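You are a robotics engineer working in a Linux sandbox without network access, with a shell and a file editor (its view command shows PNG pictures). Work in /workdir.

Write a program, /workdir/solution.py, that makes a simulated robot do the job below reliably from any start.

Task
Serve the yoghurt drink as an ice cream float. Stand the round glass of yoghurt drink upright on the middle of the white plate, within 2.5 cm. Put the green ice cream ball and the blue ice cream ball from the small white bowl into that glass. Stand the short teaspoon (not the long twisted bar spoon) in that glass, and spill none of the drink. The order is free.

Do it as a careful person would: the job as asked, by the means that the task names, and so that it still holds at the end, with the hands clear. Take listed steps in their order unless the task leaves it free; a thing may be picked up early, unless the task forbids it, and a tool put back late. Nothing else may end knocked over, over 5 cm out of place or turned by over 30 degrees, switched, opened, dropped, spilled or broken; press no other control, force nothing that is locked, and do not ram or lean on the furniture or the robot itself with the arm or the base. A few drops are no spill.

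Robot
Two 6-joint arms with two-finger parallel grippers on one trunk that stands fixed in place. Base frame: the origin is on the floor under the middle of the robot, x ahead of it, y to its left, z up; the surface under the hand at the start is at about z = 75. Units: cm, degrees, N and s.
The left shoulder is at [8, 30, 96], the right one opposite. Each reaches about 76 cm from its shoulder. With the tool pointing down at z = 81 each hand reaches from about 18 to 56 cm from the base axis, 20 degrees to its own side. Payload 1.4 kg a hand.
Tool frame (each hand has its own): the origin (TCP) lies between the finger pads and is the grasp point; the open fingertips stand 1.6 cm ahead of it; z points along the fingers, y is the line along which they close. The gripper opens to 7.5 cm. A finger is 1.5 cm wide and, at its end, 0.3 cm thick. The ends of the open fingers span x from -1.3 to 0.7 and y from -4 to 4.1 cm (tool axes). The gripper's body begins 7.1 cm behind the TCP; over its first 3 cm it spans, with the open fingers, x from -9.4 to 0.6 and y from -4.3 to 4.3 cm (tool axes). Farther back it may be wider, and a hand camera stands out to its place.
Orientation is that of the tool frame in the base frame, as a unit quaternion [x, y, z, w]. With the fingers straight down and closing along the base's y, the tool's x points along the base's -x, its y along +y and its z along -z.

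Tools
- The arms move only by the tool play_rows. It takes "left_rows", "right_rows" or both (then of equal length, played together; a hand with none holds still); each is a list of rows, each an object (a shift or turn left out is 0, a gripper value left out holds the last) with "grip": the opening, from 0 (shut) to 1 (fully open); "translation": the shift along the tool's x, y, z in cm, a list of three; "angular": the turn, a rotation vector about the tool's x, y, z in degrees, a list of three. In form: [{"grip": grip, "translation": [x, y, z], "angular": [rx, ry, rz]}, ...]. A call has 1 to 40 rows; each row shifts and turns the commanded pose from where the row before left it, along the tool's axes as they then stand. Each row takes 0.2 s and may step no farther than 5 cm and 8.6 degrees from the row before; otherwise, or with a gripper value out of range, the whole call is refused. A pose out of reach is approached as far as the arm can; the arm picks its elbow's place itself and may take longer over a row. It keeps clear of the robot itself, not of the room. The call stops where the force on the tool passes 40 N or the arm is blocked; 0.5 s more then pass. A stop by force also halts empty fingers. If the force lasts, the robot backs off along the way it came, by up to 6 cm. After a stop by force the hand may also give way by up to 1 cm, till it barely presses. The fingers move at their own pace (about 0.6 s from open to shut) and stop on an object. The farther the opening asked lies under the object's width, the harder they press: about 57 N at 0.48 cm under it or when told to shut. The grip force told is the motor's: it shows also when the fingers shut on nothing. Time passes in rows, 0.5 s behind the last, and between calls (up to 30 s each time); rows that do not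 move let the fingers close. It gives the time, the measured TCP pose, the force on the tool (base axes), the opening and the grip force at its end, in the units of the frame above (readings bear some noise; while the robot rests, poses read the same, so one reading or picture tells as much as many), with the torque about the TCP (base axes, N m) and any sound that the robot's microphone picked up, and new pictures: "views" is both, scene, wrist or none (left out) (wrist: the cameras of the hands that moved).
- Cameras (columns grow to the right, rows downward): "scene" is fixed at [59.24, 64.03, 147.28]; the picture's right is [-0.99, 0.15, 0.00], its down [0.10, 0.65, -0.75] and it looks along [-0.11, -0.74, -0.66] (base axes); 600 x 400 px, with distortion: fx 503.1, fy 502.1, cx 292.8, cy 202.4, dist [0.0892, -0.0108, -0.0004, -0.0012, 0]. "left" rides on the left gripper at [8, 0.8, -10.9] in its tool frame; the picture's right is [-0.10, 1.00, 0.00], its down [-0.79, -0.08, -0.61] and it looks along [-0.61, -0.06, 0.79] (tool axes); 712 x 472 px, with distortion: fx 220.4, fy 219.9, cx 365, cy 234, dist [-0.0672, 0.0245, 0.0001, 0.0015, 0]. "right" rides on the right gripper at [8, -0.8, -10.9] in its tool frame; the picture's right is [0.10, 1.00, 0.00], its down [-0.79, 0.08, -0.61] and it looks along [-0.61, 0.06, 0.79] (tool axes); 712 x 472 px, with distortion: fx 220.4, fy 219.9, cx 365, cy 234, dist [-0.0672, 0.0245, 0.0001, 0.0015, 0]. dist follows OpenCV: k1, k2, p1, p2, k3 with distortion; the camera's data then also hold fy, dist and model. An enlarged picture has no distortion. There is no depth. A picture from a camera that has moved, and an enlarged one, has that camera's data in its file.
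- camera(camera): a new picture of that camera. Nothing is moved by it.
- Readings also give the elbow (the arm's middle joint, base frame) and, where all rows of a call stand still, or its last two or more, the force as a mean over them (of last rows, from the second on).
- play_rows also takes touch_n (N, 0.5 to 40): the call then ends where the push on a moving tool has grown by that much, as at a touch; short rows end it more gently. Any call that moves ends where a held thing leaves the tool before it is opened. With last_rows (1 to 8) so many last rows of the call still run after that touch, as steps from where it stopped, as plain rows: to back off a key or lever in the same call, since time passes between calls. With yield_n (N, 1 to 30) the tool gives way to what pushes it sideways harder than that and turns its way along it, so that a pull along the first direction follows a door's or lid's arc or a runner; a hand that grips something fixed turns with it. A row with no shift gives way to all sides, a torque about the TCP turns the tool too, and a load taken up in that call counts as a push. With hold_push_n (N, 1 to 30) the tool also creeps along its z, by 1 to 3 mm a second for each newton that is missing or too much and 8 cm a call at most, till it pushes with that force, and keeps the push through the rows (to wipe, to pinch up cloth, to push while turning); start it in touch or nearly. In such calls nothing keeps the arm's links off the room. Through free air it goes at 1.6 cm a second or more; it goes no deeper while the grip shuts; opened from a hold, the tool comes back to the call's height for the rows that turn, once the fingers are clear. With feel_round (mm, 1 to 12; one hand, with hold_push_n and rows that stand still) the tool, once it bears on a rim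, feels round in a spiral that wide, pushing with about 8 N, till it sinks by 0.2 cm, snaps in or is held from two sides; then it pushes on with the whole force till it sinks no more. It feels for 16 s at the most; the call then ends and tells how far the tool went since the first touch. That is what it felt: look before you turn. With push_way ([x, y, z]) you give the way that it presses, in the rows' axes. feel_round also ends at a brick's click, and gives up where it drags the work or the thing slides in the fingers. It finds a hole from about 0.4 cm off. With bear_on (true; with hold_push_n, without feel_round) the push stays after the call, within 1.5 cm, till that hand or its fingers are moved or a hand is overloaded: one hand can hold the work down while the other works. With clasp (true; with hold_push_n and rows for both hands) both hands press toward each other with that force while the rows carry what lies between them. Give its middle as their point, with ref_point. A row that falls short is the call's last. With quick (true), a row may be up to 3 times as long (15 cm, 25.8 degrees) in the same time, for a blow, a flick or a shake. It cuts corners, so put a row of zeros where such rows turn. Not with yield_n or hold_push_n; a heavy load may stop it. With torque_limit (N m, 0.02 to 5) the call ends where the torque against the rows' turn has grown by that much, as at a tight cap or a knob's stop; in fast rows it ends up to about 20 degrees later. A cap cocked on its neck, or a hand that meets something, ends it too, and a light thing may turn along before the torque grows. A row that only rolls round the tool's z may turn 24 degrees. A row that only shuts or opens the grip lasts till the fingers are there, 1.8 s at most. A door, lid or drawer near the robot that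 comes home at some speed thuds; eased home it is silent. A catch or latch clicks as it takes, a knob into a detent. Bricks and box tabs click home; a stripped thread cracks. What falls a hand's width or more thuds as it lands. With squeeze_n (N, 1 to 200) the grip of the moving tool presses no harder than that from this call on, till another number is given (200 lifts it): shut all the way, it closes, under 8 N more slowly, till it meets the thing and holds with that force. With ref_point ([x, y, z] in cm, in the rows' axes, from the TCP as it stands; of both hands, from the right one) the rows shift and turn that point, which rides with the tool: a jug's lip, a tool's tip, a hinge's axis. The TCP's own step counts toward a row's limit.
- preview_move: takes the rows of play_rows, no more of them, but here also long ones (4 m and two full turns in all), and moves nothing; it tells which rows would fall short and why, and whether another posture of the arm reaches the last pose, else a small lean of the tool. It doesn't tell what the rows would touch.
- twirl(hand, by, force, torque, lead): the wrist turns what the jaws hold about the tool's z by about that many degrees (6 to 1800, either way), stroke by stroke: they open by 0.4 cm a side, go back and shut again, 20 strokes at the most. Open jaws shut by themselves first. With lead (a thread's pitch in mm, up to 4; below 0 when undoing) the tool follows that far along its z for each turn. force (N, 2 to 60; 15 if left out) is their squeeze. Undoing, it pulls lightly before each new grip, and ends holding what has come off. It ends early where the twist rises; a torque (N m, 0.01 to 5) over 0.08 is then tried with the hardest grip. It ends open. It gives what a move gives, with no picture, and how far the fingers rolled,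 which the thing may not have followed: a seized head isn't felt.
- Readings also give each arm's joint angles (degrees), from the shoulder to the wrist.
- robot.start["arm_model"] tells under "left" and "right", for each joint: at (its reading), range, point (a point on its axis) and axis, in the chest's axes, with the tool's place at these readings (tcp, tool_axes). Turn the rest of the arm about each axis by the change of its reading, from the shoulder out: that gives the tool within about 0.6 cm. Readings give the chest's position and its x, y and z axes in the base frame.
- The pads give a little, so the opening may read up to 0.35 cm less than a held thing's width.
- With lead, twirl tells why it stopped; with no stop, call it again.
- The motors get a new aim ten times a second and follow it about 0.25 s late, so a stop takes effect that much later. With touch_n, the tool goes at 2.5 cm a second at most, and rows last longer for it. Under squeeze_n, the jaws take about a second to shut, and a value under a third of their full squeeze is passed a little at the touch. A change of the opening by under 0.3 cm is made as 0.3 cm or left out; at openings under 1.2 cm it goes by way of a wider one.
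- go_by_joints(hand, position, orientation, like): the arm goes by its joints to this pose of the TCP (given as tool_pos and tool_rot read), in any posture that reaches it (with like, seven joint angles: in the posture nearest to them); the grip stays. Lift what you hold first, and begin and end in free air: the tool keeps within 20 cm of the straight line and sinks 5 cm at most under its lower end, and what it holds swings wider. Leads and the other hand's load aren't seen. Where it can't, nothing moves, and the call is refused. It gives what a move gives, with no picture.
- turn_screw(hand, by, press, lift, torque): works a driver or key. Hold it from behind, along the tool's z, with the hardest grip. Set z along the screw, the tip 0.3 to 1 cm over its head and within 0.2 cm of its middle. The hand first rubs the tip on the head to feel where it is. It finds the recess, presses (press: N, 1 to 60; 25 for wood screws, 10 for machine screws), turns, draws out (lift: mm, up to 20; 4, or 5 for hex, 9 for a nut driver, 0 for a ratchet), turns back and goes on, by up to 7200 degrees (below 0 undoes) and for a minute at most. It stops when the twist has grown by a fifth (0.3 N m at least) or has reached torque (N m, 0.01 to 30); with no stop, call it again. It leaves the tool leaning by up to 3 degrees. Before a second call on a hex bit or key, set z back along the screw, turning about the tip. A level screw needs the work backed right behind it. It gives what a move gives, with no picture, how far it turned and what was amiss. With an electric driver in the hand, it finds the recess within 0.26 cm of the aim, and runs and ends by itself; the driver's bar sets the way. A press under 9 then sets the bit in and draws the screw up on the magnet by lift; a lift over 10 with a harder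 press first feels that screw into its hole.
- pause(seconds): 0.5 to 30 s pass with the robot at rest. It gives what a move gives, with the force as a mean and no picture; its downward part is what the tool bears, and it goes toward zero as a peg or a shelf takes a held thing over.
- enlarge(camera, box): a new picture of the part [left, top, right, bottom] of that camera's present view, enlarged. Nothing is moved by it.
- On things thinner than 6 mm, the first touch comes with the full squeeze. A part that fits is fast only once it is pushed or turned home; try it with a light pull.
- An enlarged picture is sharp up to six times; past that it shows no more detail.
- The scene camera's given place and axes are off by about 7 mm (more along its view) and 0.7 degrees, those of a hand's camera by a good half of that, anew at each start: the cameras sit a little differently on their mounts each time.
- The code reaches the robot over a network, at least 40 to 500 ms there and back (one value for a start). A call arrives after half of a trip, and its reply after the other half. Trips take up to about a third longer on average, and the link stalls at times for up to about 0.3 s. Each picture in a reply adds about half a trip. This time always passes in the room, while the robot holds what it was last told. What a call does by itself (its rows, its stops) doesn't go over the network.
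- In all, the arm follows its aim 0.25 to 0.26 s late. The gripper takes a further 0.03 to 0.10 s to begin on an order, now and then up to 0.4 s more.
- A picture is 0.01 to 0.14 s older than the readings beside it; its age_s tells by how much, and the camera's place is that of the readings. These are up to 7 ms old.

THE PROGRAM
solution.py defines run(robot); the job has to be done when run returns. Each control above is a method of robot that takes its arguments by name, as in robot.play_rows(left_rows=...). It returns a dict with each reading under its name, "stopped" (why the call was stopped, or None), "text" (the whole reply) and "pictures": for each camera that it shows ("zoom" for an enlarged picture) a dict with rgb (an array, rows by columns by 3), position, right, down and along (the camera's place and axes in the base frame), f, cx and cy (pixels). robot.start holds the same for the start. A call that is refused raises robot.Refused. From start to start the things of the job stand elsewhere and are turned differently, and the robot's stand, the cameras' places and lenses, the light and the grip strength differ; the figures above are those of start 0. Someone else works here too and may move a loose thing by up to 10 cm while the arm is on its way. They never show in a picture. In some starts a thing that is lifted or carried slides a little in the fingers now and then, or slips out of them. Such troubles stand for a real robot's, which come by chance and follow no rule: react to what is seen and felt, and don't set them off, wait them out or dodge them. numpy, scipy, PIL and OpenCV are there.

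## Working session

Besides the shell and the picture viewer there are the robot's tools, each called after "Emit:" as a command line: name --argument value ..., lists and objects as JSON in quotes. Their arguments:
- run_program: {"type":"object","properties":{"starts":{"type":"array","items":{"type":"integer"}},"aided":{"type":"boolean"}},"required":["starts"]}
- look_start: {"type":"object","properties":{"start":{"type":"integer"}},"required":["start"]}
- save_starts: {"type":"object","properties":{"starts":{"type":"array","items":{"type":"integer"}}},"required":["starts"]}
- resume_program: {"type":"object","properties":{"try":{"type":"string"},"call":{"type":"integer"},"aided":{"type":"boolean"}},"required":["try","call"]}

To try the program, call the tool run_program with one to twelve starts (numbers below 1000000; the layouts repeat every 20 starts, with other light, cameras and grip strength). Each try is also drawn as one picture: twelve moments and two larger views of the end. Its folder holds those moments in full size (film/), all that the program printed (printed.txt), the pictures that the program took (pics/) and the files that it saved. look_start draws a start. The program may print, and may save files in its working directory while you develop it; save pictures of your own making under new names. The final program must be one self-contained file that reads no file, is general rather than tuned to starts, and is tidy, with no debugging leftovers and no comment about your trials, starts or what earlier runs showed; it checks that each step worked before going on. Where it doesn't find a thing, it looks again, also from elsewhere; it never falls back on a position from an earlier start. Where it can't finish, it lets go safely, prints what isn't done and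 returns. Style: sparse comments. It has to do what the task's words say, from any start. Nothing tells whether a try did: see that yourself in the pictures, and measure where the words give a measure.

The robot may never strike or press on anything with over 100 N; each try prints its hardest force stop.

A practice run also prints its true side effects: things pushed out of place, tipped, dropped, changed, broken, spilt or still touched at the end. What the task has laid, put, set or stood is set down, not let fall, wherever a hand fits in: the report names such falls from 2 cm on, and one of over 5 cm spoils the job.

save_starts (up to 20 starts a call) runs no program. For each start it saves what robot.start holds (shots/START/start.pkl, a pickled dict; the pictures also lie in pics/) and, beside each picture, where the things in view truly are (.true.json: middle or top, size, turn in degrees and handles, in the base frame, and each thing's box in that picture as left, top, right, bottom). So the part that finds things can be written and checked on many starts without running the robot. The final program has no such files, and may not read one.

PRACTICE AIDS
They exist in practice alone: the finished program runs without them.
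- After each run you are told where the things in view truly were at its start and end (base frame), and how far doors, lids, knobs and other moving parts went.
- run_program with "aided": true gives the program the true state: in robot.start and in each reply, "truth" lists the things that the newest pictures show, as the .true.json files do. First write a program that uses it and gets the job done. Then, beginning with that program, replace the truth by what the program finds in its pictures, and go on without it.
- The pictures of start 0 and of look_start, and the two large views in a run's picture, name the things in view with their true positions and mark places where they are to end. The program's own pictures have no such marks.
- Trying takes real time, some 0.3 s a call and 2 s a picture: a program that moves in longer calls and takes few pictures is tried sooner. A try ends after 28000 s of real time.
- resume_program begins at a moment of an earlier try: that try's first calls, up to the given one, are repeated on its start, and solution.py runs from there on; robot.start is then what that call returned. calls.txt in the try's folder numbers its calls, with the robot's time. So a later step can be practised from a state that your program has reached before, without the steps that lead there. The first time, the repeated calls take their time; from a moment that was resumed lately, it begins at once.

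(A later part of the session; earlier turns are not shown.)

Emit:
run_program --starts '[2,3,7,9,11,19,5,8,10,13,14,6]' --aided true

```text
start 2: the program ran to its end; ended at 965 s after 390 calls; force stops 0; side effects: ball green broken; picture: runs/013_start2/film.png
truly, at the start (base frame, cm): round glass middle [70.2, -5.9, 79.6], turned -90.0 degrees; side plate middle [26.8, -4.8, 76.0], turned -89.0 degrees; green ice cream ball middle [33.0, -26.0, 76.7], turned -90.0 degrees; blue ice cream ball middle [35.0, -22.0, 76.7], turned -90.0 degrees; teaspoon middle [42.2, 17.7, 75.7], turned 167.0 degrees; glass top [70.2, -5.9, 75.4], turned -90.0 degrees; mug middle [42.0, 34.5, 79.7], turned 110.0 degrees; small bowl middle [34.0, -24.0, 77.3], turned -90.0 degrees; tall glass middle [44.0, 45.0, 82.5], turned -90.0 degrees; paper straw middle [42.3, 53.1, 85.8], turned -84.0 degrees; paper straw middle [43.5, 53.5, 85.8], turned -50.0 degrees; paper straw middle [44.3, 54.1, 85.8], turned -37.0 degrees; paper straw middle [44.7, 54.8, 85.8], turned -26.0 degrees; paper straw middle [39.5, 58.0, 85.8], turned 145.0 degrees; paper straw middle [45.0, 55.7, 85.8], turned -14.0 degrees; paper straw middle [40.2, 58.6, 85.8], turned 134.0 degrees
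truly, at the end (base frame, cm): round glass middle [26.4, -4.2, 80.2], turned -33.0 degrees; side plate middle [26.8, -4.8, 76.0], turned -89.0 degrees; teaspoon middle [26.1, -5.0, 82.0], turned 43.0 degrees; paper straw middle [40.5, 57.6, 85.4], turned 178.0 degrees; paper straw middle [41.1, 57.7, 85.3], turned 161.0 degrees; paper straw middle [42.3, 55.2, 85.3], turned -67.0 degrees; paper straw middle [43.0, 53.6, 85.7], turned -46.0 degrees; paper straw middle [42.3, 56.4, 85.5], turned -25.0 degrees; paper straw middle [42.7, 54.8, 85.2], turned -33.0 degrees; paper straw middle [42.4, 57.5, 85.4], turned 108.0 degrees; paper straw middle [43.2, 57.8, 85.3], turned 104.0 degrees; pint glass middle [42.0, 56.1, 82.5], turned -90.0 degrees; tall glass middle [44.0, 45.0, 82.5], turned -90.0 degrees; bar spoon middle [38.0, -50.0, 75.4], turned -90.0 degrees; mug middle [42.0, 34.5, 79.7], turned 110.0 degrees; lid middle [58.5, 55.0, 98.1], turned -78.0 degrees
truly, parts that move: syrup pump slides from 0 (shut) to 13 (open) mm: -0 at the start, -0 to -0 on the way, -0 at the end; cold key of the frother slides from 0 (shut) to 2 (open) mm: -0 at the start, -0 to -0 on the way, -0 at the end; window handle turns from 0 (shut) to 90 (open) degrees: 0 at the start, 0 to 0 on the way, 0 at the end; hot key of the frother slides from 0 (shut) to 2 (open) mm: -0 at the start, -0 to -0 on the way, -0 at the end
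trying again: the right arm halted: stopped in row 3 (right hand): the held thing left the tool; the commanded pose is now the measured one
trying again: the right arm halted: stopped in row 4 (right hand): the held thing left the tool; the commanded pose is now the measured one
trying again: the right arm halted: stopped in row 4 (right hand): the held thing left the tool; the commanded pose is now the measured one
trying again: the right arm halted: stopped in row 3 (right hand): the held thing left the tool; the commanded pose is now the measured one
trying again: the right arm halted: stopped in row 4 (right hand): the held thing left the tool; the commanded pose is now the measured one
trying again: the right arm halted: stopped in row 4 (right hand): the held thing left the tool; the commanded pose is now the measured one
trying again: the right arm halted: stopped in row 4 (right hand): the held thing left the tool; the commanded pose is now the measured one
the teaspoon is not there yet: the left arm halted: stopped in row 17 (left hand): the held thing left the tool; the commanded pose is now the measured one
the teaspoon is not there yet: the left arm halted: stopped in row 3 (left hand): the held thing left the tool; the commanded pose is now the measured one
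trying again: the teaspoon is out of reach
trying again: the teaspoon is out of reach
trying again: the teaspoon is out of reach
trying again: the teaspoon is out of reach
trying again: the teaspoon is out of reach
trying again: the teaspoon is out of reach
not done: the teaspoon is not seen in the glass
[390 964s] spent {'play_rows': (265, 3417), 'camera': (116, 384), 'pause': (9, 226)} 4245

start 3: the program ran to its end; ended at 844 s after 427 calls; force stops 0; side effects: ball green broken; ball blue broken; ball blue was dropped, not set down; picture: runs/013_start3/film.png
truly, at the start (base frame, cm): round glass middle [75.2, -5.9, 79.6], turned -90.0 degrees; side plate middle [37.0, -3.1, 76.0], turned -155.0 degrees; green ice cream ball middle [38.0, -26.0, 76.7], turned -90.0 degrees; blue ice cream ball middle [40.0, -22.0, 76.7], turned -90.0 degrees; teaspoon middle [33.9, 23.6, 75.7], turned -167.0 degrees; glass top [75.2, -5.9, 75.4], turned -90.0 degrees; small bowl middle [39.0, -24.0, 77.3], turned -90.0 degrees; mug middle [47.0, 34.5, 79.7], turned 110.0 degrees; opened yoghurt bottle middle [61.5, 25.0, 79.9], turned 80.0 degrees
truly, at the end (base frame, cm): round glass middle [38.2, -4.0, 80.2], turned -76.0 degrees; side plate middle [37.0, -3.1, 76.0], turned -155.0 degrees; green ice cream ball middle [40.1, -23.5, 76.2], turned 167.0 degrees; blue ice cream ball middle [28.7, -14.0, 75.9], turned -136.0 degrees; teaspoon middle [38.8, -4.4, 82.1], turned 151.0 degrees; paper straw middle [44.5, 58.0, 85.8], turned 145.0 degrees; paper straw middle [45.2, 58.6, 85.8], turned 134.0 degrees; paper straw middle [47.3, 53.1, 85.8], turned -84.0 degrees; paper straw middle [48.5, 53.5, 85.8], turned -50.0 degrees; paper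 straw middle [49.3, 54.1, 85.8], turned -37.0 degrees; paper straw middle [49.7, 54.8, 85.8], turned -26.0 degrees; paper straw middle [49.2, 58.2, 85.8], turned 48.0 degrees; paper straw middle [50.0, 55.7, 85.8], turned -14.0 degrees; paper straw middle [49.8, 57.1, 85.8], turned 15.0 degrees; pint glass middle [47.0, 56.1, 82.5], turned -90.0 degrees; bar spoon middle [43.0, -50.0, 75.4], turned -90.0 degrees
truly, parts that move: window handle turns from 0 (shut) to 90 (open) degrees: 0 at the start, 0 to 0 on the way, 0 at the end; syrup pump slides from 0 (shut) to 13 (open) mm: -0 at the start, -0 to -0 on the way, -0 at the end
trying again: the right arm halted: stopped in row 4 (right hand): the held thing left the tool; the commanded pose is now the measured one
trying again: the right arm halted: stopped in row 3 (right hand): the held thing left the tool; the commanded pose is now the measured one
trying again: the right arm halted: stopped in row 4 (right hand): the held thing left the tool; the commanded pose is now the measured one
trying again: the blue ball was missed
trying again: the green ball was not found
trying again: the right arm halted: stopped in row 4 (right hand): the held thing left the tool; the commanded pose is now the measured one
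trying again: the green ball was missed
trying again: the right arm halted: stopped in row 2 (right hand): the held thing left the tool; the commanded pose is now the measured one
trying again: the green ball was missed
trying again: the blue ball is not where it was
trying again: the green ball is not where it was
trying again: the blue ball was missed
trying again: the green ball was missed
trying again: the right arm halted: stopped in row 5 (right hand): the held thing left the tool; the commanded pose is now the measured one
the teaspoon is not there yet: the left hand lost its load
trying again: the right arm halted: it fell short
trying again: the right arm halted: it fell short
trying again: the right arm halted: it fell short
trying again: the left arm halted: it fell short
trying again: the right arm halted: it fell short
trying again: the right arm halted: it fell short
not done: the green ball is not seen in the glass
not done: the blue ball is not seen in the glass
not done: the teaspoon is not seen in the glass
[427 844s] spent {'play_rows': (299, 3150), 'camera': (116, 249), 'pause': (12, 71)} 3670

start 7: the program ran to its end; ended at 373 s after 239 calls; force stops 0; side effects: ball blue broken; picture: runs/013_start7/film.png
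truly, at the start (base frame, cm): round glass middle [75.2, -5.9, 79.6], turned -90.0 degrees; side plate middle [41.7, -7.0, 76.0], turned 13.0 degrees; green ice cream ball middle [38.0, -26.0, 76.7], turned -90.0 degrees; blue ice cream ball middle [40.0, -22.0, 76.7], turned -90.0 degrees; teaspoon middle [43.7, 13.6, 75.7], turned -61.0 degrees; glass top [75.2, -5.9, 75.4], turned -90.0 degrees; small bowl middle [39.0, -24.0, 77.3], turned -90.0 degrees; mug middle [47.0, 34.5, 79.7], turned 110.0 degrees; tall glass middle [49.0, 45.0, 82.5], turned -90.0 degrees; paper straw middle [47.3, 53.1, 85.8], turned -84.0 degrees; paper straw middle [48.5, 53.5, 85.8], turned -50.0 degrees; paper straw middle [49.3, 54.1, 85.8], turned -37.0 degrees; paper straw middle [44.5, 58.0, 85.8], turned 145.0 degrees; paper straw middle [49.7, 54.8, 85.8], turned -26.0 degrees; paper straw middle [45.2, 58.6, 85.8], turned 134.0 degrees; paper straw middle [50.0, 55.7, 85.8], turned -14.0 degrees
truly, at the end (base frame, cm): round glass middle [41.8, -6.8, 80.2], turned -76.0 degrees; side plate middle [41.7, -7.0, 76.0], turned 13.0 degrees; teaspoon middle [41.8, -7.8, 82.0], turned 66.0 degrees; glass top [41.8, -6.8, 76.0], turned -76.0 degrees; bar spoon middle [43.0, -50.0, 75.4], turned -90.0 degrees; mug middle [47.0, 34.5, 79.7], turned 110.0 degrees; window handle middle [14.6, -79.9, 128.7], turned to 0.0 degrees (shut 0.0, open 90.0); small bowl middle [39.5, -23.6, 77.3], turned -80.0 degrees
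truly, parts that move: syrup pump slides from 0 (shut) to 13 (open) mm: -0 at the start, -0 to -0 on the way, -0 at the end; window handle turns from 0 (shut) to 90 (open) degrees: 0 at the start, 0 to 0 on the way, 0 at the end
trying again: the right arm halted: stopped in row 4 (right hand): the held thing left the tool; the commanded pose is now the measured one
trying again: the right arm halted: stopped in row 4 (right hand): the held thing left the tool; the commanded pose is now the measured one
trying again: the right arm halted: stopped in row 4 (right hand): the held thing left the tool; the commanded pose is now the measured one
the teaspoon is not there yet: the glass has moved
[239 373s] spent {'play_rows': (175, 1703), 'camera': (61, 140), 'pause': (3, 26)} 1939

start 9: the program ran to its end; ended at 568 s after 248 calls; force stops 0; side effects: ball blue broken; picture: runs/013_start9/film.png
truly, at the start (base frame, cm): round glass middle [71.5, 34.9, 79.6], turned -45.0 degrees; side plate middle [46.5, 14.2, 76.0], turned -161.0 degrees; green ice cream ball middle [59.4, -5.7, 76.7], turned -45.0 degrees; blue ice cream ball middle [58.0, -1.4, 76.7], turned -45.0 degrees; teaspoon middle [24.7, 15.3, 75.7], turned -130.0 degrees; glass top [71.5, 34.9, 75.4], turned -45.0 degrees; mug middle [23.0, 43.5, 79.7], turned 155.0 degrees; opened yoghurt bottle middle [40.0, 47.0, 79.9], turned 125.0 degrees; small bowl middle [58.7, -3.5, 77.3], turned -45.0 degrees; tall glass middle [17.0, 52.3, 82.5], turned -45.0 degrees; paper straw middle [10.0, 56.8, 85.8], turned -39.0 degrees; foil lid of the white yoghurt bottle middle [65.0, 45.2, 84.6]; paper straw middle [10.6, 58.0, 85.8], turned -5.0 degrees; paper straw middle [10.7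, 58.9, 85.8], turned 8.0 degrees
truly, at the end (base frame, cm): round glass middle [46.4, 14.4, 80.2], turned -73.0 degrees; side plate middle [46.5, 14.2, 76.0], turned -161.0 degrees; blue ice cream ball middle [57.1, -5.8, 76.5], turned 13.0 degrees; teaspoon middle [48.4, 13.4, 82.8], turned 151.0 degrees; paper straw middle [10.6, 58.0, 85.8], turned -5.0 degrees; paper straw middle [10.0, 56.8, 85.8], turned -39.0 degrees; paper straw middle [10.7, 58.9, 85.8], turned 8.0 degrees; tall glass middle [17.0, 52.3, 82.5], turned -45.0 degrees; paper straw middle [9.0, 61.5, 85.8], turned 60.0 degrees; mug middle [23.0, 43.5, 79.7], turned 155.0 degrees; milk carton middle [20.2, 69.6, 86.6], turned -33.0 degrees; paper straw middle [7.7, 61.8, 85.8], turned 93.0 degrees; paper straw middle [4.6, 58.3, 85.8], turned -170.0 degrees; paper straw middle [4.6, 59.2, 85.8], turned 179.0 degrees; pint glass middle [7.7, 58.7, 82.5], turned -45.0 degrees; opened yoghurt bottle middle [40.0, 47.0, 79.9], turned 125.0 degrees
truly, parts that move: syrup pump slides from 0 (shut) to 13 (open) mm: -0 at the start, -0 to -0 on the way, -0 at the end
trying again: the blue ball was missed
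trying again: the right arm halted: stopped in row 4 (right hand): the held thing left the tool; the commanded pose is now the measured one
trying again: the right arm halted: stopped in row 4 (right hand): the held thing left the tool; the commanded pose is now the measured one
trying again: the right arm halted: stopped in row 3 (right hand): the held thing left the tool; the commanded pose is now the measured one
trying again: the blue ball is out of reach
trying again: the blue ball is out of reach
trying again: the blue ball is out of reach
not done: the blue ball is not seen in the glass
[248 568s] spent {'play_rows': (179, 2312), 'camera': (66, 162), 'pause': (3, 20)} 2742

start 11: the program ran to its end; ended at 477 s after 291 calls; force stops 0; side effects: ball green broken; ball blue broken; picture: runs/013_start11/film.png
truly, at the start (base frame, cm): round glass middle [70.2, -10.9, 79.6], turned -90.0 degrees; side plate middle [34.0, -10.0, 76.0], turned -90.0 degrees; green ice cream ball middle [33.0, -31.0, 76.7], turned -90.0 degrees; blue ice cream ball middle [35.0, -27.0, 76.7], turned -90.0 degrees; teaspoon middle [21.8, -1.6, 75.7], turned -85.0 degrees; glass top [70.2, -10.9, 75.4], turned -90.0 degrees; small bowl middle [34.0, -29.0, 77.3], turned -90.0 degrees; mug middle [42.0, 29.5, 79.7], turned 110.0 degrees; paper straw middle [42.3, 48.1, 85.8], turned -84.0 degrees; tall glass middle [44.0, 40.0, 82.5], turned -90.0 degrees; paper straw middle [43.5, 48.5, 85.8], turned -50.0 degrees; paper straw middle [44.3, 49.1, 85.8], turned -37.0 degrees; paper straw middle [44.7, 49.8, 85.8], turned -26.0 degrees; paper straw middle [39.5, 53.0, 85.8], turned 145.0 degrees; paper straw middle [45.0, 50.7, 85.8], turned -14.0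 degrees; paper straw middle [40.2, 53.6, 85.8], turned 134.0 degrees
truly, at the end (base frame, cm): round glass middle [33.6, -9.8, 80.2], turned -63.0 degrees; side plate middle [34.0, -10.0, 76.0], turned -90.0 degrees; green ice cream ball middle [31.8, -28.2, 76.3], turned -162.0 degrees; teaspoon middle [35.3, -11.5, 82.9], turned 144.0 degrees; glass top [33.6, -9.8, 76.0], turned -63.0 degrees; bar spoon middle [38.0, -55.0, 75.4], turned -90.0 degrees; small bowl middle [34.6, -28.5, 77.3], turned -79.0 degrees
truly, parts that move: kitchen scale tare button slides from 0 (shut) to 2 (open) mm: -0 at the start, -0 to -0 on the way, -0 at the end
trying again: the right arm halted: stopped in row 3 (right hand): the held thing left the tool; the commanded pose is now the measured one
trying again: the right arm halted: stopped in row 4 (right hand): the held thing left the tool; the commanded pose is now the measured one
trying again: the right arm halted: stopped in row 4 (right hand): the held thing left the tool; the commanded pose is now the measured one
trying again: the right arm halted: stopped in row 4 (right hand): the held thing left the tool; the commanded pose is now the measured one
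trying again: the right arm halted: stopped in row 5 (right hand): the held thing left the tool; the commanded pose is now the measured one
trying again: the right arm halted: stopped in row 3 (right hand): the held thing left the tool; the commanded pose is now the measured one
trying again: the right arm halted: stopped in row 5 (right hand): the held thing left the tool; the commanded pose is now the measured one
trying again: the right arm halted: stopped in row 4 (right hand): the held thing left the tool; the commanded pose is now the measured one
trying again: the right arm halted: stopped in row 4 (right hand): the held thing left the tool; the commanded pose is now the measured one
not done: the green ball is not seen in the glass
[291 477s] spent {'play_rows': (209, 1853), 'camera': (73, 165), 'pause': (9, 66)} 2159

start 19: the program ran to its end; ended at 485 s after 285 calls; force stops 0; side effects: ball green broken; picture: runs/013_start19/film.png
truly, at the start (base frame, cm): round glass middle [70.2, -5.9, 79.6], turned -90.0 degrees; side plate middle [25.7, -0.1, 76.0], turned -87.0 degrees; green ice cream ball middle [33.0, -26.0, 76.7], turned -90.0 degrees; blue ice cream ball middle [35.0, -22.0, 76.7], turned -90.0 degrees; teaspoon middle [46.3, 7.4, 75.7], turned -173.0 degrees; glass top [70.2, -5.9, 75.4], turned -90.0 degrees; small bowl middle [34.0, -24.0, 77.3], turned -90.0 degrees; mug middle [42.0, 34.5, 79.7], turned 110.0 degrees; tall glass middle [44.0, 45.0, 82.5], turned -90.0 degrees; opened yoghurt bottle middle [56.5, 25.0, 79.9], turned 80.0 degrees; paper straw middle [42.3, 53.1, 85.8], turned -84.0 degrees; paper straw middle [43.5, 53.5, 85.8], turned -50.0 degrees; paper straw middle [44.3, 54.1, 85.8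], turned -37.0 degrees; paper straw middle [44.7, 54.8, 85.8], turned -26.0 degrees; paper straw middle [45.0, 55.7, 85.8], turned -14.0 degrees; paper straw middle [39.5, 58.0, 85.8], turned 145.0 degrees
truly, at the end (base frame, cm): round glass middle [25.3, -0.5, 80.2], turned -12.0 degrees; side plate middle [25.7, -0.1, 76.0], turned -87.0 degrees; green ice cream ball middle [29.5, -25.2, 76.2], turned 120.0 degrees; teaspoon middle [25.3, -1.3, 82.0], turned 94.0 degrees; glass top [25.3, -0.5, 76.0], turned -12.0 degrees; paper straw middle [39.5, 58.0, 85.8], turned 145.0 degrees; paper straw middle [40.2, 58.6, 85.8], turned 134.0 degrees; paper straw middle [42.3, 53.1, 85.8], turned -84.0 degrees; paper straw middle [43.5, 53.5, 85.8], turned -50.0 degrees; paper straw middle [44.3, 54.1, 85.8], turned -37.0 degrees; paper straw middle [44.7, 54.8, 85.8], turned -26.0 degrees; paper straw middle [45.0, 55.7, 85.8], turned -14.0 degrees; paper straw middle [44.8, 57.1, 85.8], turned 15.0 degrees; pint glass middle [42.0, 56.1, 82.5], turned -90.0 degrees; tall glass middle [44.0, 45.0, 82.5], turned -90.0 degrees; bar spoon middle [38.0, -50.0, 75.4], turned -90.0 degrees
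truly, parts that move: window handle turns from 0 (shut) to 90 (open) degrees: 0 at the start, 0 to 0 on the way, 0 at the end; syrup pump slides from 0 (shut) to 13 (open) mm: -0 at the start, -0 to -0 on the way, -0 at the end
trying again: the right arm halted: stopped in row 5 (right hand): the held thing left the tool; the commanded pose is now the measured one
trying again: the right arm halted: stopped in row 4 (right hand): the held thing left the tool; the commanded pose is now the measured one
trying again: the right arm halted: stopped in row 5 (right hand): the held thing left the tool; the commanded pose is now the measured one
trying again: the green ball was missed
trying again: the green ball was missed
trying again: the green ball was not found
trying again: the green ball was not found
not done: the green ball is not seen in the glass
[285 484s] spent {'play_rows': (202, 1936), 'camera': (80, 196), 'pause': (3, 21)} 2228

start 5: the program ran to its end; ended at 443 s after 247 calls; force stops 0; side effects: ball green broken; picture: runs/013_start5/film.png
truly, at the start (base frame, cm): round glass middle [70.2, -5.9, 79.6], turned -90.0 degrees; side plate middle [47.7, -2.7, 76.0], turned 10.0 degrees; green ice cream ball middle [33.0, -26.0, 76.7], turned -90.0 degrees; blue ice cream ball middle [35.0, -22.0, 76.7], turned -90.0 degrees; teaspoon middle [31.4, 21.7, 75.7], turned -84.0 degrees; glass top [70.2, -5.9, 75.4], turned -90.0 degrees; mug middle [42.0, 34.5, 79.7], turned 110.0 degrees; small bowl middle [34.0, -24.0, 77.3], turned -90.0 degrees; tall glass middle [44.0, 45.0, 82.5], turned -90.0 degrees; paper straw middle [42.2, 53.1, 85.8], turned -84.0 degrees; paper straw middle [43.5, 53.5, 85.8], turned -50.0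 degrees; paper straw middle [44.2, 54.1, 85.8], turned -37.0 degrees; paper straw middle [44.7, 54.9, 85.8], turned -26.0 degrees; paper straw middle [39.5, 58.0, 85.8], turned 145.0 degrees; paper straw middle [45.0, 55.7, 85.8], turned -14.0 degrees; paper straw middle [40.2, 58.6, 85.8], turned 134.0 degrees
truly, at the end (base frame, cm): round glass middle [47.4, -2.4, 80.2], turned -75.0 degrees; side plate middle [47.7, -2.7, 76.0], turned 10.0 degrees; green ice cream ball middle [36.3, -20.9, 76.3], turned -99.0 degrees; teaspoon middle [48.2, -2.8, 82.0], turned 136.0 degrees; bar spoon middle [38.0, -50.0, 75.4], turned -90.0 degrees; mug middle [42.0, 34.5, 79.7], turned 110.0 degrees; small bowl middle [33.9, -22.5, 77.3], turned -102.0 degrees
truly, parts that move: syrup pump slides from 0 (shut) to 13 (open) mm: -0 at the start, -0 to -0 on the way, -0 at the end
trying again: the right arm halted: stopped in row 4 (right hand): the held thing left the tool; the commanded pose is now the measured one
trying again: the right arm halted: stopped in row 3 (right hand): the held thing left the tool; the commanded pose is now the measured one
trying again: the right arm halted: stopped in row 3 (right hand): the held thing left the tool; the commanded pose is now the measured one
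trying again: the right arm halted: stopped in row 4 (right hand): the held thing left the tool; the commanded pose is now the measured one
trying again: the right arm halted: stopped in row 4 (right hand): the held thing left the tool; the commanded pose is now the measured one
trying again: the right arm halted: stopped in row 2 (right hand): the held thing left the tool; the commanded pose is now the measured one
trying again: the green ball was missed
trying again: the green ball was missed
not done: the green ball is not seen in the glass
[247 443s] spent {'play_rows': (178, 1729), 'camera': (63, 190), 'pause': (6, 53)} 2044

start 8: the program ran to its end; ended at 546 s after 305 calls; force stops 0; side effects: ball green broken; ball blue broken; picture: runs/013_start8/film.png
truly, at the start (base frame, cm): round glass middle [70.2, -15.9, 79.6], turned -90.0 degrees; side plate middle [31.1, -16.3, 76.0], turned 92.0 degrees; green ice cream ball middle [33.0, -36.0, 76.7], turned -90.0 degrees; blue ice cream ball middle [35.0, -32.0, 76.7], turned -90.0 degrees; teaspoon middle [29.4, 15.6, 75.7], turned -85.0 degrees; glass top [70.2, -15.9, 75.4], turned -90.0 degrees; paper straw middle [42.3, 43.1, 85.8], turned -84.0 degrees; paper straw middle [43.5, 43.5, 85.8], turned -50.0 degrees; paper straw middle [44.2, 44.1, 85.8], turned -37.0 degrees; paper straw middle [39.5, 48.0, 85.8], turned 145.0 degrees; tall glass middle [44.0, 35.0, 82.5], turned -90.0 degrees; paper straw middle [44.7, 44.8, 85.8], turned -26.0 degrees; paper straw middle [40.2, 48.6, 85.8], turned 134.0 degrees; paper straw middle [45.0, 45.7, 85.8], turned -14.0 degrees; small bowl middle [34.0, -34.0, 77.3], turned -90.0 degrees; mug middle [42.0, 24.5, 79.7], turned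 110.0 degrees
truly, at the end (base frame, cm): round glass middle [31.0, -16.4, 80.2], turned -44.0 degrees; side plate middle [31.1, -16.3, 76.0], turned 92.0 degrees; green ice cream ball middle [31.2, -35.7, 76.3], turned -120.0 degrees; teaspoon middle [32.0, -18.4, 82.8], turned 109.0 degrees; glass top [31.0, -16.4, 76.0], turned -44.0 degrees; paper straw middle [39.5, 48.0, 85.8], turned 145.0 degrees; paper straw middle [40.2, 48.6, 85.8], turned 134.0 degrees; paper straw middle [42.3, 43.1, 85.8], turned -84.0 degrees; paper straw middle [44.2, 48.2, 85.8], turned 48.0 degrees; paper straw middle [43.5, 43.5, 85.8], turned -50.0 degrees; paper straw middle [44.2, 44.1, 85.8], turned -37.0 degrees; paper straw middle [44.7, 44.8, 85.8], turned -26.0 degrees; paper straw middle [45.0, 45.7, 85.8], turned -14.0 degrees; pint glass middle [41.9, 46.1, 82.5], turned -90.0 degrees; small bowl middle [33.2, -33.7, 77.3], turned -89.0 degrees; bar spoon middle [38.0, -60.0, 75.4], turned -90.0 degrees
truly, parts that move: kitchen scale tare button slides from 0 (shut) to 2 (open) mm: -0 at the start, -0 to -0 on the way, -0 at the end
trying again: the right arm halted: stopped in row 3 (right hand): the held thing left the tool; the commanded pose is now the measured one
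trying again: the right arm halted: stopped in row 5 (right hand): the held thing left the tool; the commanded pose is now the measured one
trying again: the right arm halted: stopped in row 3 (right hand): the held thing left the tool; the commanded pose is now the measured one
trying again: the right arm halted: stopped in row 3 (right hand): the held thing left the tool; the commanded pose is now the measured one
trying again: the right arm halted: stopped in row 5 (right hand): the held thing left the tool; the commanded pose is now the measured one
trying again: the right arm halted: stopped in row 4 (right hand): the held thing left the tool; the commanded pose is now the measured one
trying again: the right arm halted: stopped in row 5 (right hand): the held thing left the tool; the commanded pose is now the measured one
trying again: the right arm halted: stopped in row 4 (right hand): the held thing left the tool; the commanded pose is now the measured one
trying again: the right arm halted: stopped in row 3 (right hand): the held thing left the tool; the commanded pose is now the measured one
trying again: the right arm halted: stopped in row 5 (right hand): the held thing left the tool; the commanded pose is now the measured one
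trying again: the right arm halted: stopped in row 4 (right hand): the held thing left the tool; the commanded pose is now the measured one
the blue ball is not there yet: the right hand lost its load
trying again: the right arm halted: stopped in row 4 (right hand): the held thing left the tool; the commanded pose is now the measured one
not done: the green ball is not seen in the glass
[305 546s] spent {'play_rows': (213, 1979), 'camera': (80, 192), 'pause': (12, 92)} 2351

start 10: the program ran to its end; ended at 365 s after 213 calls; force stops 0; side effects: none; picture: runs/013_start10/film.png
truly, at the start (base frame, cm): round glass middle [70.2, 4.1, 79.6], turned -90.0 degrees; side plate middle [25.4, 2.5, 76.0], turned 179.0 degrees; green ice cream ball middle [33.0, -16.0, 76.7], turned -90.0 degrees; blue ice cream ball middle [35.0, -12.0, 76.7], turned -90.0 degrees; teaspoon middle [44.6, 27.1, 75.7], turned 165.0 degrees; glass top [70.2, 4.1, 75.4], turned -90.0 degrees; small bowl middle [34.0, -14.0, 77.3], turned -90.0 degrees; mug middle [42.0, 44.5, 79.7], turned 110.0 degrees; opened yoghurt bottle middle [56.5, 35.0, 79.9], turned 80.0 degrees; crumpled foil lid middle [60.1, 28.2, 75.3], turned -38.0 degrees; bar spoon middle [38.0, -40.0, 75.4], turned -90.0 degrees
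truly, at the end (base frame, cm): round glass middle [25.2, 1.5, 80.2], turned -177.0 degrees; side plate middle [25.4, 2.5, 76.0], turned 179.0 degrees; blue ice cream ball middle [25.1, -0.6, 78.6], turned 105.0 degrees; teaspoon middle [25.7, 0.6, 82.2], turned 74.0 degrees; paper straw middle [42.3, 63.1, 85.8], turned -84.0 degrees; paper straw middle [43.5, 63.5, 85.8], turned -50.0 degrees; paper straw middle [39.5, 68.0, 85.8], turned 145.0 degrees; paper straw middle [44.3, 64.1, 85.8], turned -37.0 degrees; paper straw middle [40.2, 68.6, 85.8], turned 134.0 degrees; tall glass middle [44.0, 55.0, 82.5], turned -90.0 degrees; paper straw middle [44.7, 64.8, 85.8], turned -26.0 degrees; mug middle [42.0, 44.5, 79.7], turned 110.0 degrees; paper straw middle [45.0, 65.7, 85.8], turned -14.0 degrees; pint glass middle [42.0, 66.1, 82.5], turned -90.0 degrees; bar spoon middle [38.0, -40.0, 75.4], turned -90.0 degrees; window handle middle [9.6, -69.9, 128.7], turned to 0.0 degrees (shut 0.0, open 90.0)
truly, parts that move: window handle turns from 0 (shut) to 90 (open) degrees: 0 at the start, 0 to 0 on the way, 0 at the end; syrup pump slides from 0 (shut) to 13 (open) mm: -0 at the start, -0 to -0 on the way, -0 at the end; cold key of the frother slides from 0 (shut) to 2 (open) mm: -0 at the start, -0 to -0 on the way, -0 at the end
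trying again: the right arm halted: stopped in row 3 (right hand): the held thing left the tool; the commanded pose is now the measured one
trying again: the right arm halted: stopped in row 5 (right hand): the held thing left the tool; the commanded pose is now the measured one
[213 365s] spent {'play_rows': (157, 1772), 'camera': (54, 146), 'pause': (2, 17)} 1992

start 13: the program ran to its end; ended at 525 s after 304 calls; force stops 0; side effects: long spoon tipped; ball green broken; ball blue broken; long spoon was pushed out of place; picture: runs/013_start13/film.png
truly, at the start (base frame, cm): round glass middle [70.2, 4.1, 79.6], turned -90.0 degrees; side plate middle [33.0, 7.6, 76.0], turned 86.0 degrees; green ice cream ball middle [33.0, -16.0, 76.7], turned -90.0 degrees; blue ice cream ball middle [35.0, -12.0, 76.7], turned -90.0 degrees; teaspoon middle [38.5, 32.0, 75.7], turned 165.0 degrees; glass top [70.2, 4.1, 75.4], turned -90.0 degrees; bar spoon middle [38.0, -40.0, 75.4], turned -90.0 degrees; small bowl middle [34.0, -14.0, 77.3], turned -90.0 degrees; crumpled foil lid middle [67.1, -21.1, 75.4], turned -88.0 degrees; sealed ice cream pouch middle [72.2, -35.0, 76.3]; coaster middle [65.5, -50.5, 75.3], turned -70.0 degrees; squeezed yoghurt bottle middle [78.2, -18.8, 76.9], turned 170.0 degrees; mug middle [42.0, 44.5, 79.7], turned 110.0 degrees
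truly, at the end (base frame, cm): round glass middle [33.1, 8.2, 80.2], turned -119.0 degrees; side plate middle [33.0, 7.6, 76.0], turned 86.0 degrees; green ice cream ball middle [35.1, 6.9, 78.6], turned -145.0 degrees; teaspoon middle [33.7, 6.9, 82.1], turned 171.0 degrees; mug middle [42.0, 44.5, 79.7], turned 110.0 degrees; opened yoghurt bottle middle [56.5, 35.0, 79.9], turned 80.0 degrees
truly, parts that move: syrup pump slides from 0 (shut) to 13 (open) mm: -0 at the start, -0 to -0 on the way, -0 at the end; window handle turns from 0 (shut) to 90 (open) degrees: 0 at the start, 0 to 0 on the way, 0 at the end; cold key of the frother slides from 0 (shut) to 2 (open) mm: -0 at the start, -0 to -0 on the way, -0 at the end; hot key of the frother slides from 0 (shut) to 2 (open) mm: -0 at the start, -0 to -0 on the way, -0 at the end; kitchen scale tare button slides from 0 (shut) to 2 (open) mm: -0 at the start, -0 to -0 on the way, -0 at the end
trying again: the right arm halted: stopped in row 5 (right hand): the held thing left the tool; the commanded pose is now the measured one
trying again: the right arm halted: stopped in row 4 (right hand): the held thing left the tool; the commanded pose is now the measured one
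trying again: the green ball was missed
trying again: the right arm halted: stopped in row 4 (right hand): the held thing left the tool; the commanded pose is now the measured one
trying again: the right arm halted: stopped in row 4 (right hand): the held thing left the tool; the commanded pose is now the measured one
trying again: the teaspoon is not where it was
the teaspoon is not there yet: the left arm halted: stopped in row 2 (left hand): the held thing left the tool; the commanded pose is now the measured one
[304 525s] spent {'play_rows': (219, 2268), 'camera': (80, 203), 'pause': (5, 52)} 2625

start 14: the program ran to its end; ended at 430 s after 213 calls; force stops 0; side effects: none; picture: runs/013_start14/film.png
truly, at the start (base frame, cm): round glass middle [70.2, -10.9, 79.6], turned -90.0 degrees; side plate middle [27.4, -4.3, 76.0], turned 16.0 degrees; green ice cream ball middle [33.0, -31.0, 76.7], turned -90.0 degrees; blue ice cream ball middle [35.0, -27.0, 76.7], turned -90.0 degrees; teaspoon middle [24.2, 15.3, 75.7], turned -152.0 degrees; glass top [70.2, -10.9, 75.4], turned -90.0 degrees; small bowl middle [34.0, -29.0, 77.3], turned -90.0 degrees; mug middle [42.0, 29.5, 79.7], turned 110.0 degrees; paper straw middle [42.3, 48.1, 85.8], turned -84.0 degrees; tall glass middle [44.0, 40.0, 82.5], turned -90.0 degrees; paper straw middle [43.5, 48.5, 85.8], turned -50.0 degrees; paper straw middle [44.3, 49.1, 85.8], turned -37.0 degrees; paper straw middle [44.7, 49.8, 85.8], turned -26.0 degrees; paper straw middle [39.5, 53.0, 85.8], turned 145.0 degrees; paper straw middle [45.0, 50.7, 85.8], turned -14.0 degrees; paper straw middle [40.2, 53.6, 85.8], turned 134.0 degrees
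truly, at the end (base frame, cm): round glass middle [27.6, -4.8, 80.2], turned -25.0 degrees; side plate middle [27.4, -4.3, 76.0], turned 16.0 degrees; teaspoon middle [17.4, 13.5, 75.7], turned -152.0 degrees; glass top [27.6, -4.8, 76.0], turned -25.0 degrees; paper straw middle [40.2, 51.4, 85.3], turned -162.0 degrees; paper straw middle [41.0, 51.8, 85.3], turned 139.0 degrees; paper straw middle [41.0, 52.8, 85.3], turned 161.0 degrees; paper straw middle [41.5, 52.3, 85.2], turned 137.0 degrees; paper straw middle [41.5, 49.6, 85.2], turned -80.0 degrees; paper straw middle [41.7, 52.9, 85.3], turned 138.0 degrees; paper straw middle [42.4, 49.4, 85.3], turned -56.0 degrees; paper straw middle [43.1, 51.6, 85.3], turned 63.0 degrees; paper straw middle [43.7, 52.0, 85.3], turned 74.0 degrees; pint glass middle [42.0, 51.1, 82.5], turned -90.0 degrees; bar spoon middle [38.0, -55.0, 75.4], turned -90.0 degrees; tall glass middle [44.0, 40.0, 82.5], turned -90.0 degrees
truly, parts that move: kitchen scale tare button slides from 0 (shut) to 2 (open) mm: -0 at the start, -0 to -0 on the way, -0 at the end; window handle turns from 0 (shut) to 90 (open) degrees: 0 at the start, 0 to 0 on the way, 0 at the end
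trying again: the right arm halted: stopped in row 5 (right hand): the held thing left the tool; the commanded pose is now the measured one
trying again: the right arm halted: stopped in row 5 (right hand): the held thing left the tool; the commanded pose is now the measured one
trying again: the right arm halted: stopped in row 5 (right hand): the held thing left the tool; the commanded pose is now the measured one
trying again: the teaspoon is not where it was
trying again: the teaspoon is out of reach
trying again: the left arm halted: it fell short
trying again: the teaspoon is out of reach
trying again: the left arm halted: it fell short
trying again: the right arm halted: it fell short
trying again: the teaspoon is out of reach
not done: the teaspoon is not seen in the glass
[213 430s] spent {'play_rows': (144, 1695), 'camera': (63, 164), 'pause': (6, 53)} 2015

start 6: the program ran to its end; ended at 404 s after 241 calls; force stops 0; side effects: ball blue broken; ball blue is still touched; picture: runs/013_start6/film.png
truly, at the start (base frame, cm): round glass middle [70.2, 4.1, 79.6], turned -90.0 degrees; side plate middle [25.7, 3.1, 76.0], turned -83.0 degrees; green ice cream ball middle [33.0, -16.0, 76.7], turned -90.0 degrees; blue ice cream ball middle [35.0, -12.0, 76.7], turned -90.0 degrees; teaspoon middle [36.7, 25.5, 75.7], turned 106.0 degrees; glass top [70.2, 4.1, 75.4], turned -90.0 degrees; small bowl middle [34.0, -14.0, 77.3], turned -90.0 degrees; mug middle [42.0, 44.5, 79.7], turned 110.0 degrees; opened yoghurt bottle middle [56.5, 35.0, 79.9], turned 80.0 degrees; crumpled foil lid middle [60.1, 28.2, 75.3], turned -38.0 degrees; bar spoon middle [38.0, -40.0, 75.4], turned -90.0 degrees
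truly, at the end (base frame, cm): round glass middle [25.5, 2.9, 80.2], turned -150.0 degrees; side plate middle [25.7, 3.1, 76.0], turned -83.0 degrees; blue ice cream ball middle [24.0, -51.1, 101.0], turned -5.0 degrees; teaspoon middle [25.7, 2.0, 82.0], turned 90.0 degrees; tall glass middle [44.0, 55.0, 82.5], turned -90.0 degrees; mug middle [42.0, 44.5, 79.7], turned 110.0 degrees; pint glass middle [41.9, 66.1, 82.5], turned -90.0 degrees; bar spoon middle [38.0, -40.0, 75.4], turned -90.0 degrees; milk carton middle [58.5, 65.0, 86.6], turned -78.0 degrees; opened yoghurt bottle middle [56.5, 35.0, 79.9], turned 80.0 degrees
truly, parts that move: window handle turns from 0 (shut) to 90 (open) degrees: 0 at the start, 0 to 0 on the way, 0 at the end; kitchen scale tare button slides from 0 (shut) to 2 (open) mm: -0 at the start, -0 to -0 on the way, -0 at the end; syrup pump slides from 0 (shut) to 13 (open) mm: -0 at the start, -0 to -0 on the way, -0 at the end
trying again: the right arm halted: stopped in row 3 (right hand): the held thing left the tool; the commanded pose is now the measured one
trying again: the right arm halted: stopped in row 3 (right hand): the held thing left the tool; the commanded pose is now the measured one
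trying again: the right arm halted: stopped in row 2 (right hand): the held thing left the tool; the commanded pose is now the measured one
trying again: the blue ball was missed
trying again: the right arm halted: stopped in row 4 (right hand): the held thing left the tool; the commanded pose is now the measured one
trying again: the right arm halted: stopped in row 5 (right hand): the held thing left the tool; the commanded pose is now the measured one
trying again: the right arm halted: stopped in row 4 (right hand): the held thing left the tool; the commanded pose is now the measured one
not done: the blue ball is not seen in the glass
[241 404s] spent {'play_rows': (172, 1810), 'camera': (63, 165), 'pause': (6, 46)} 2088
```

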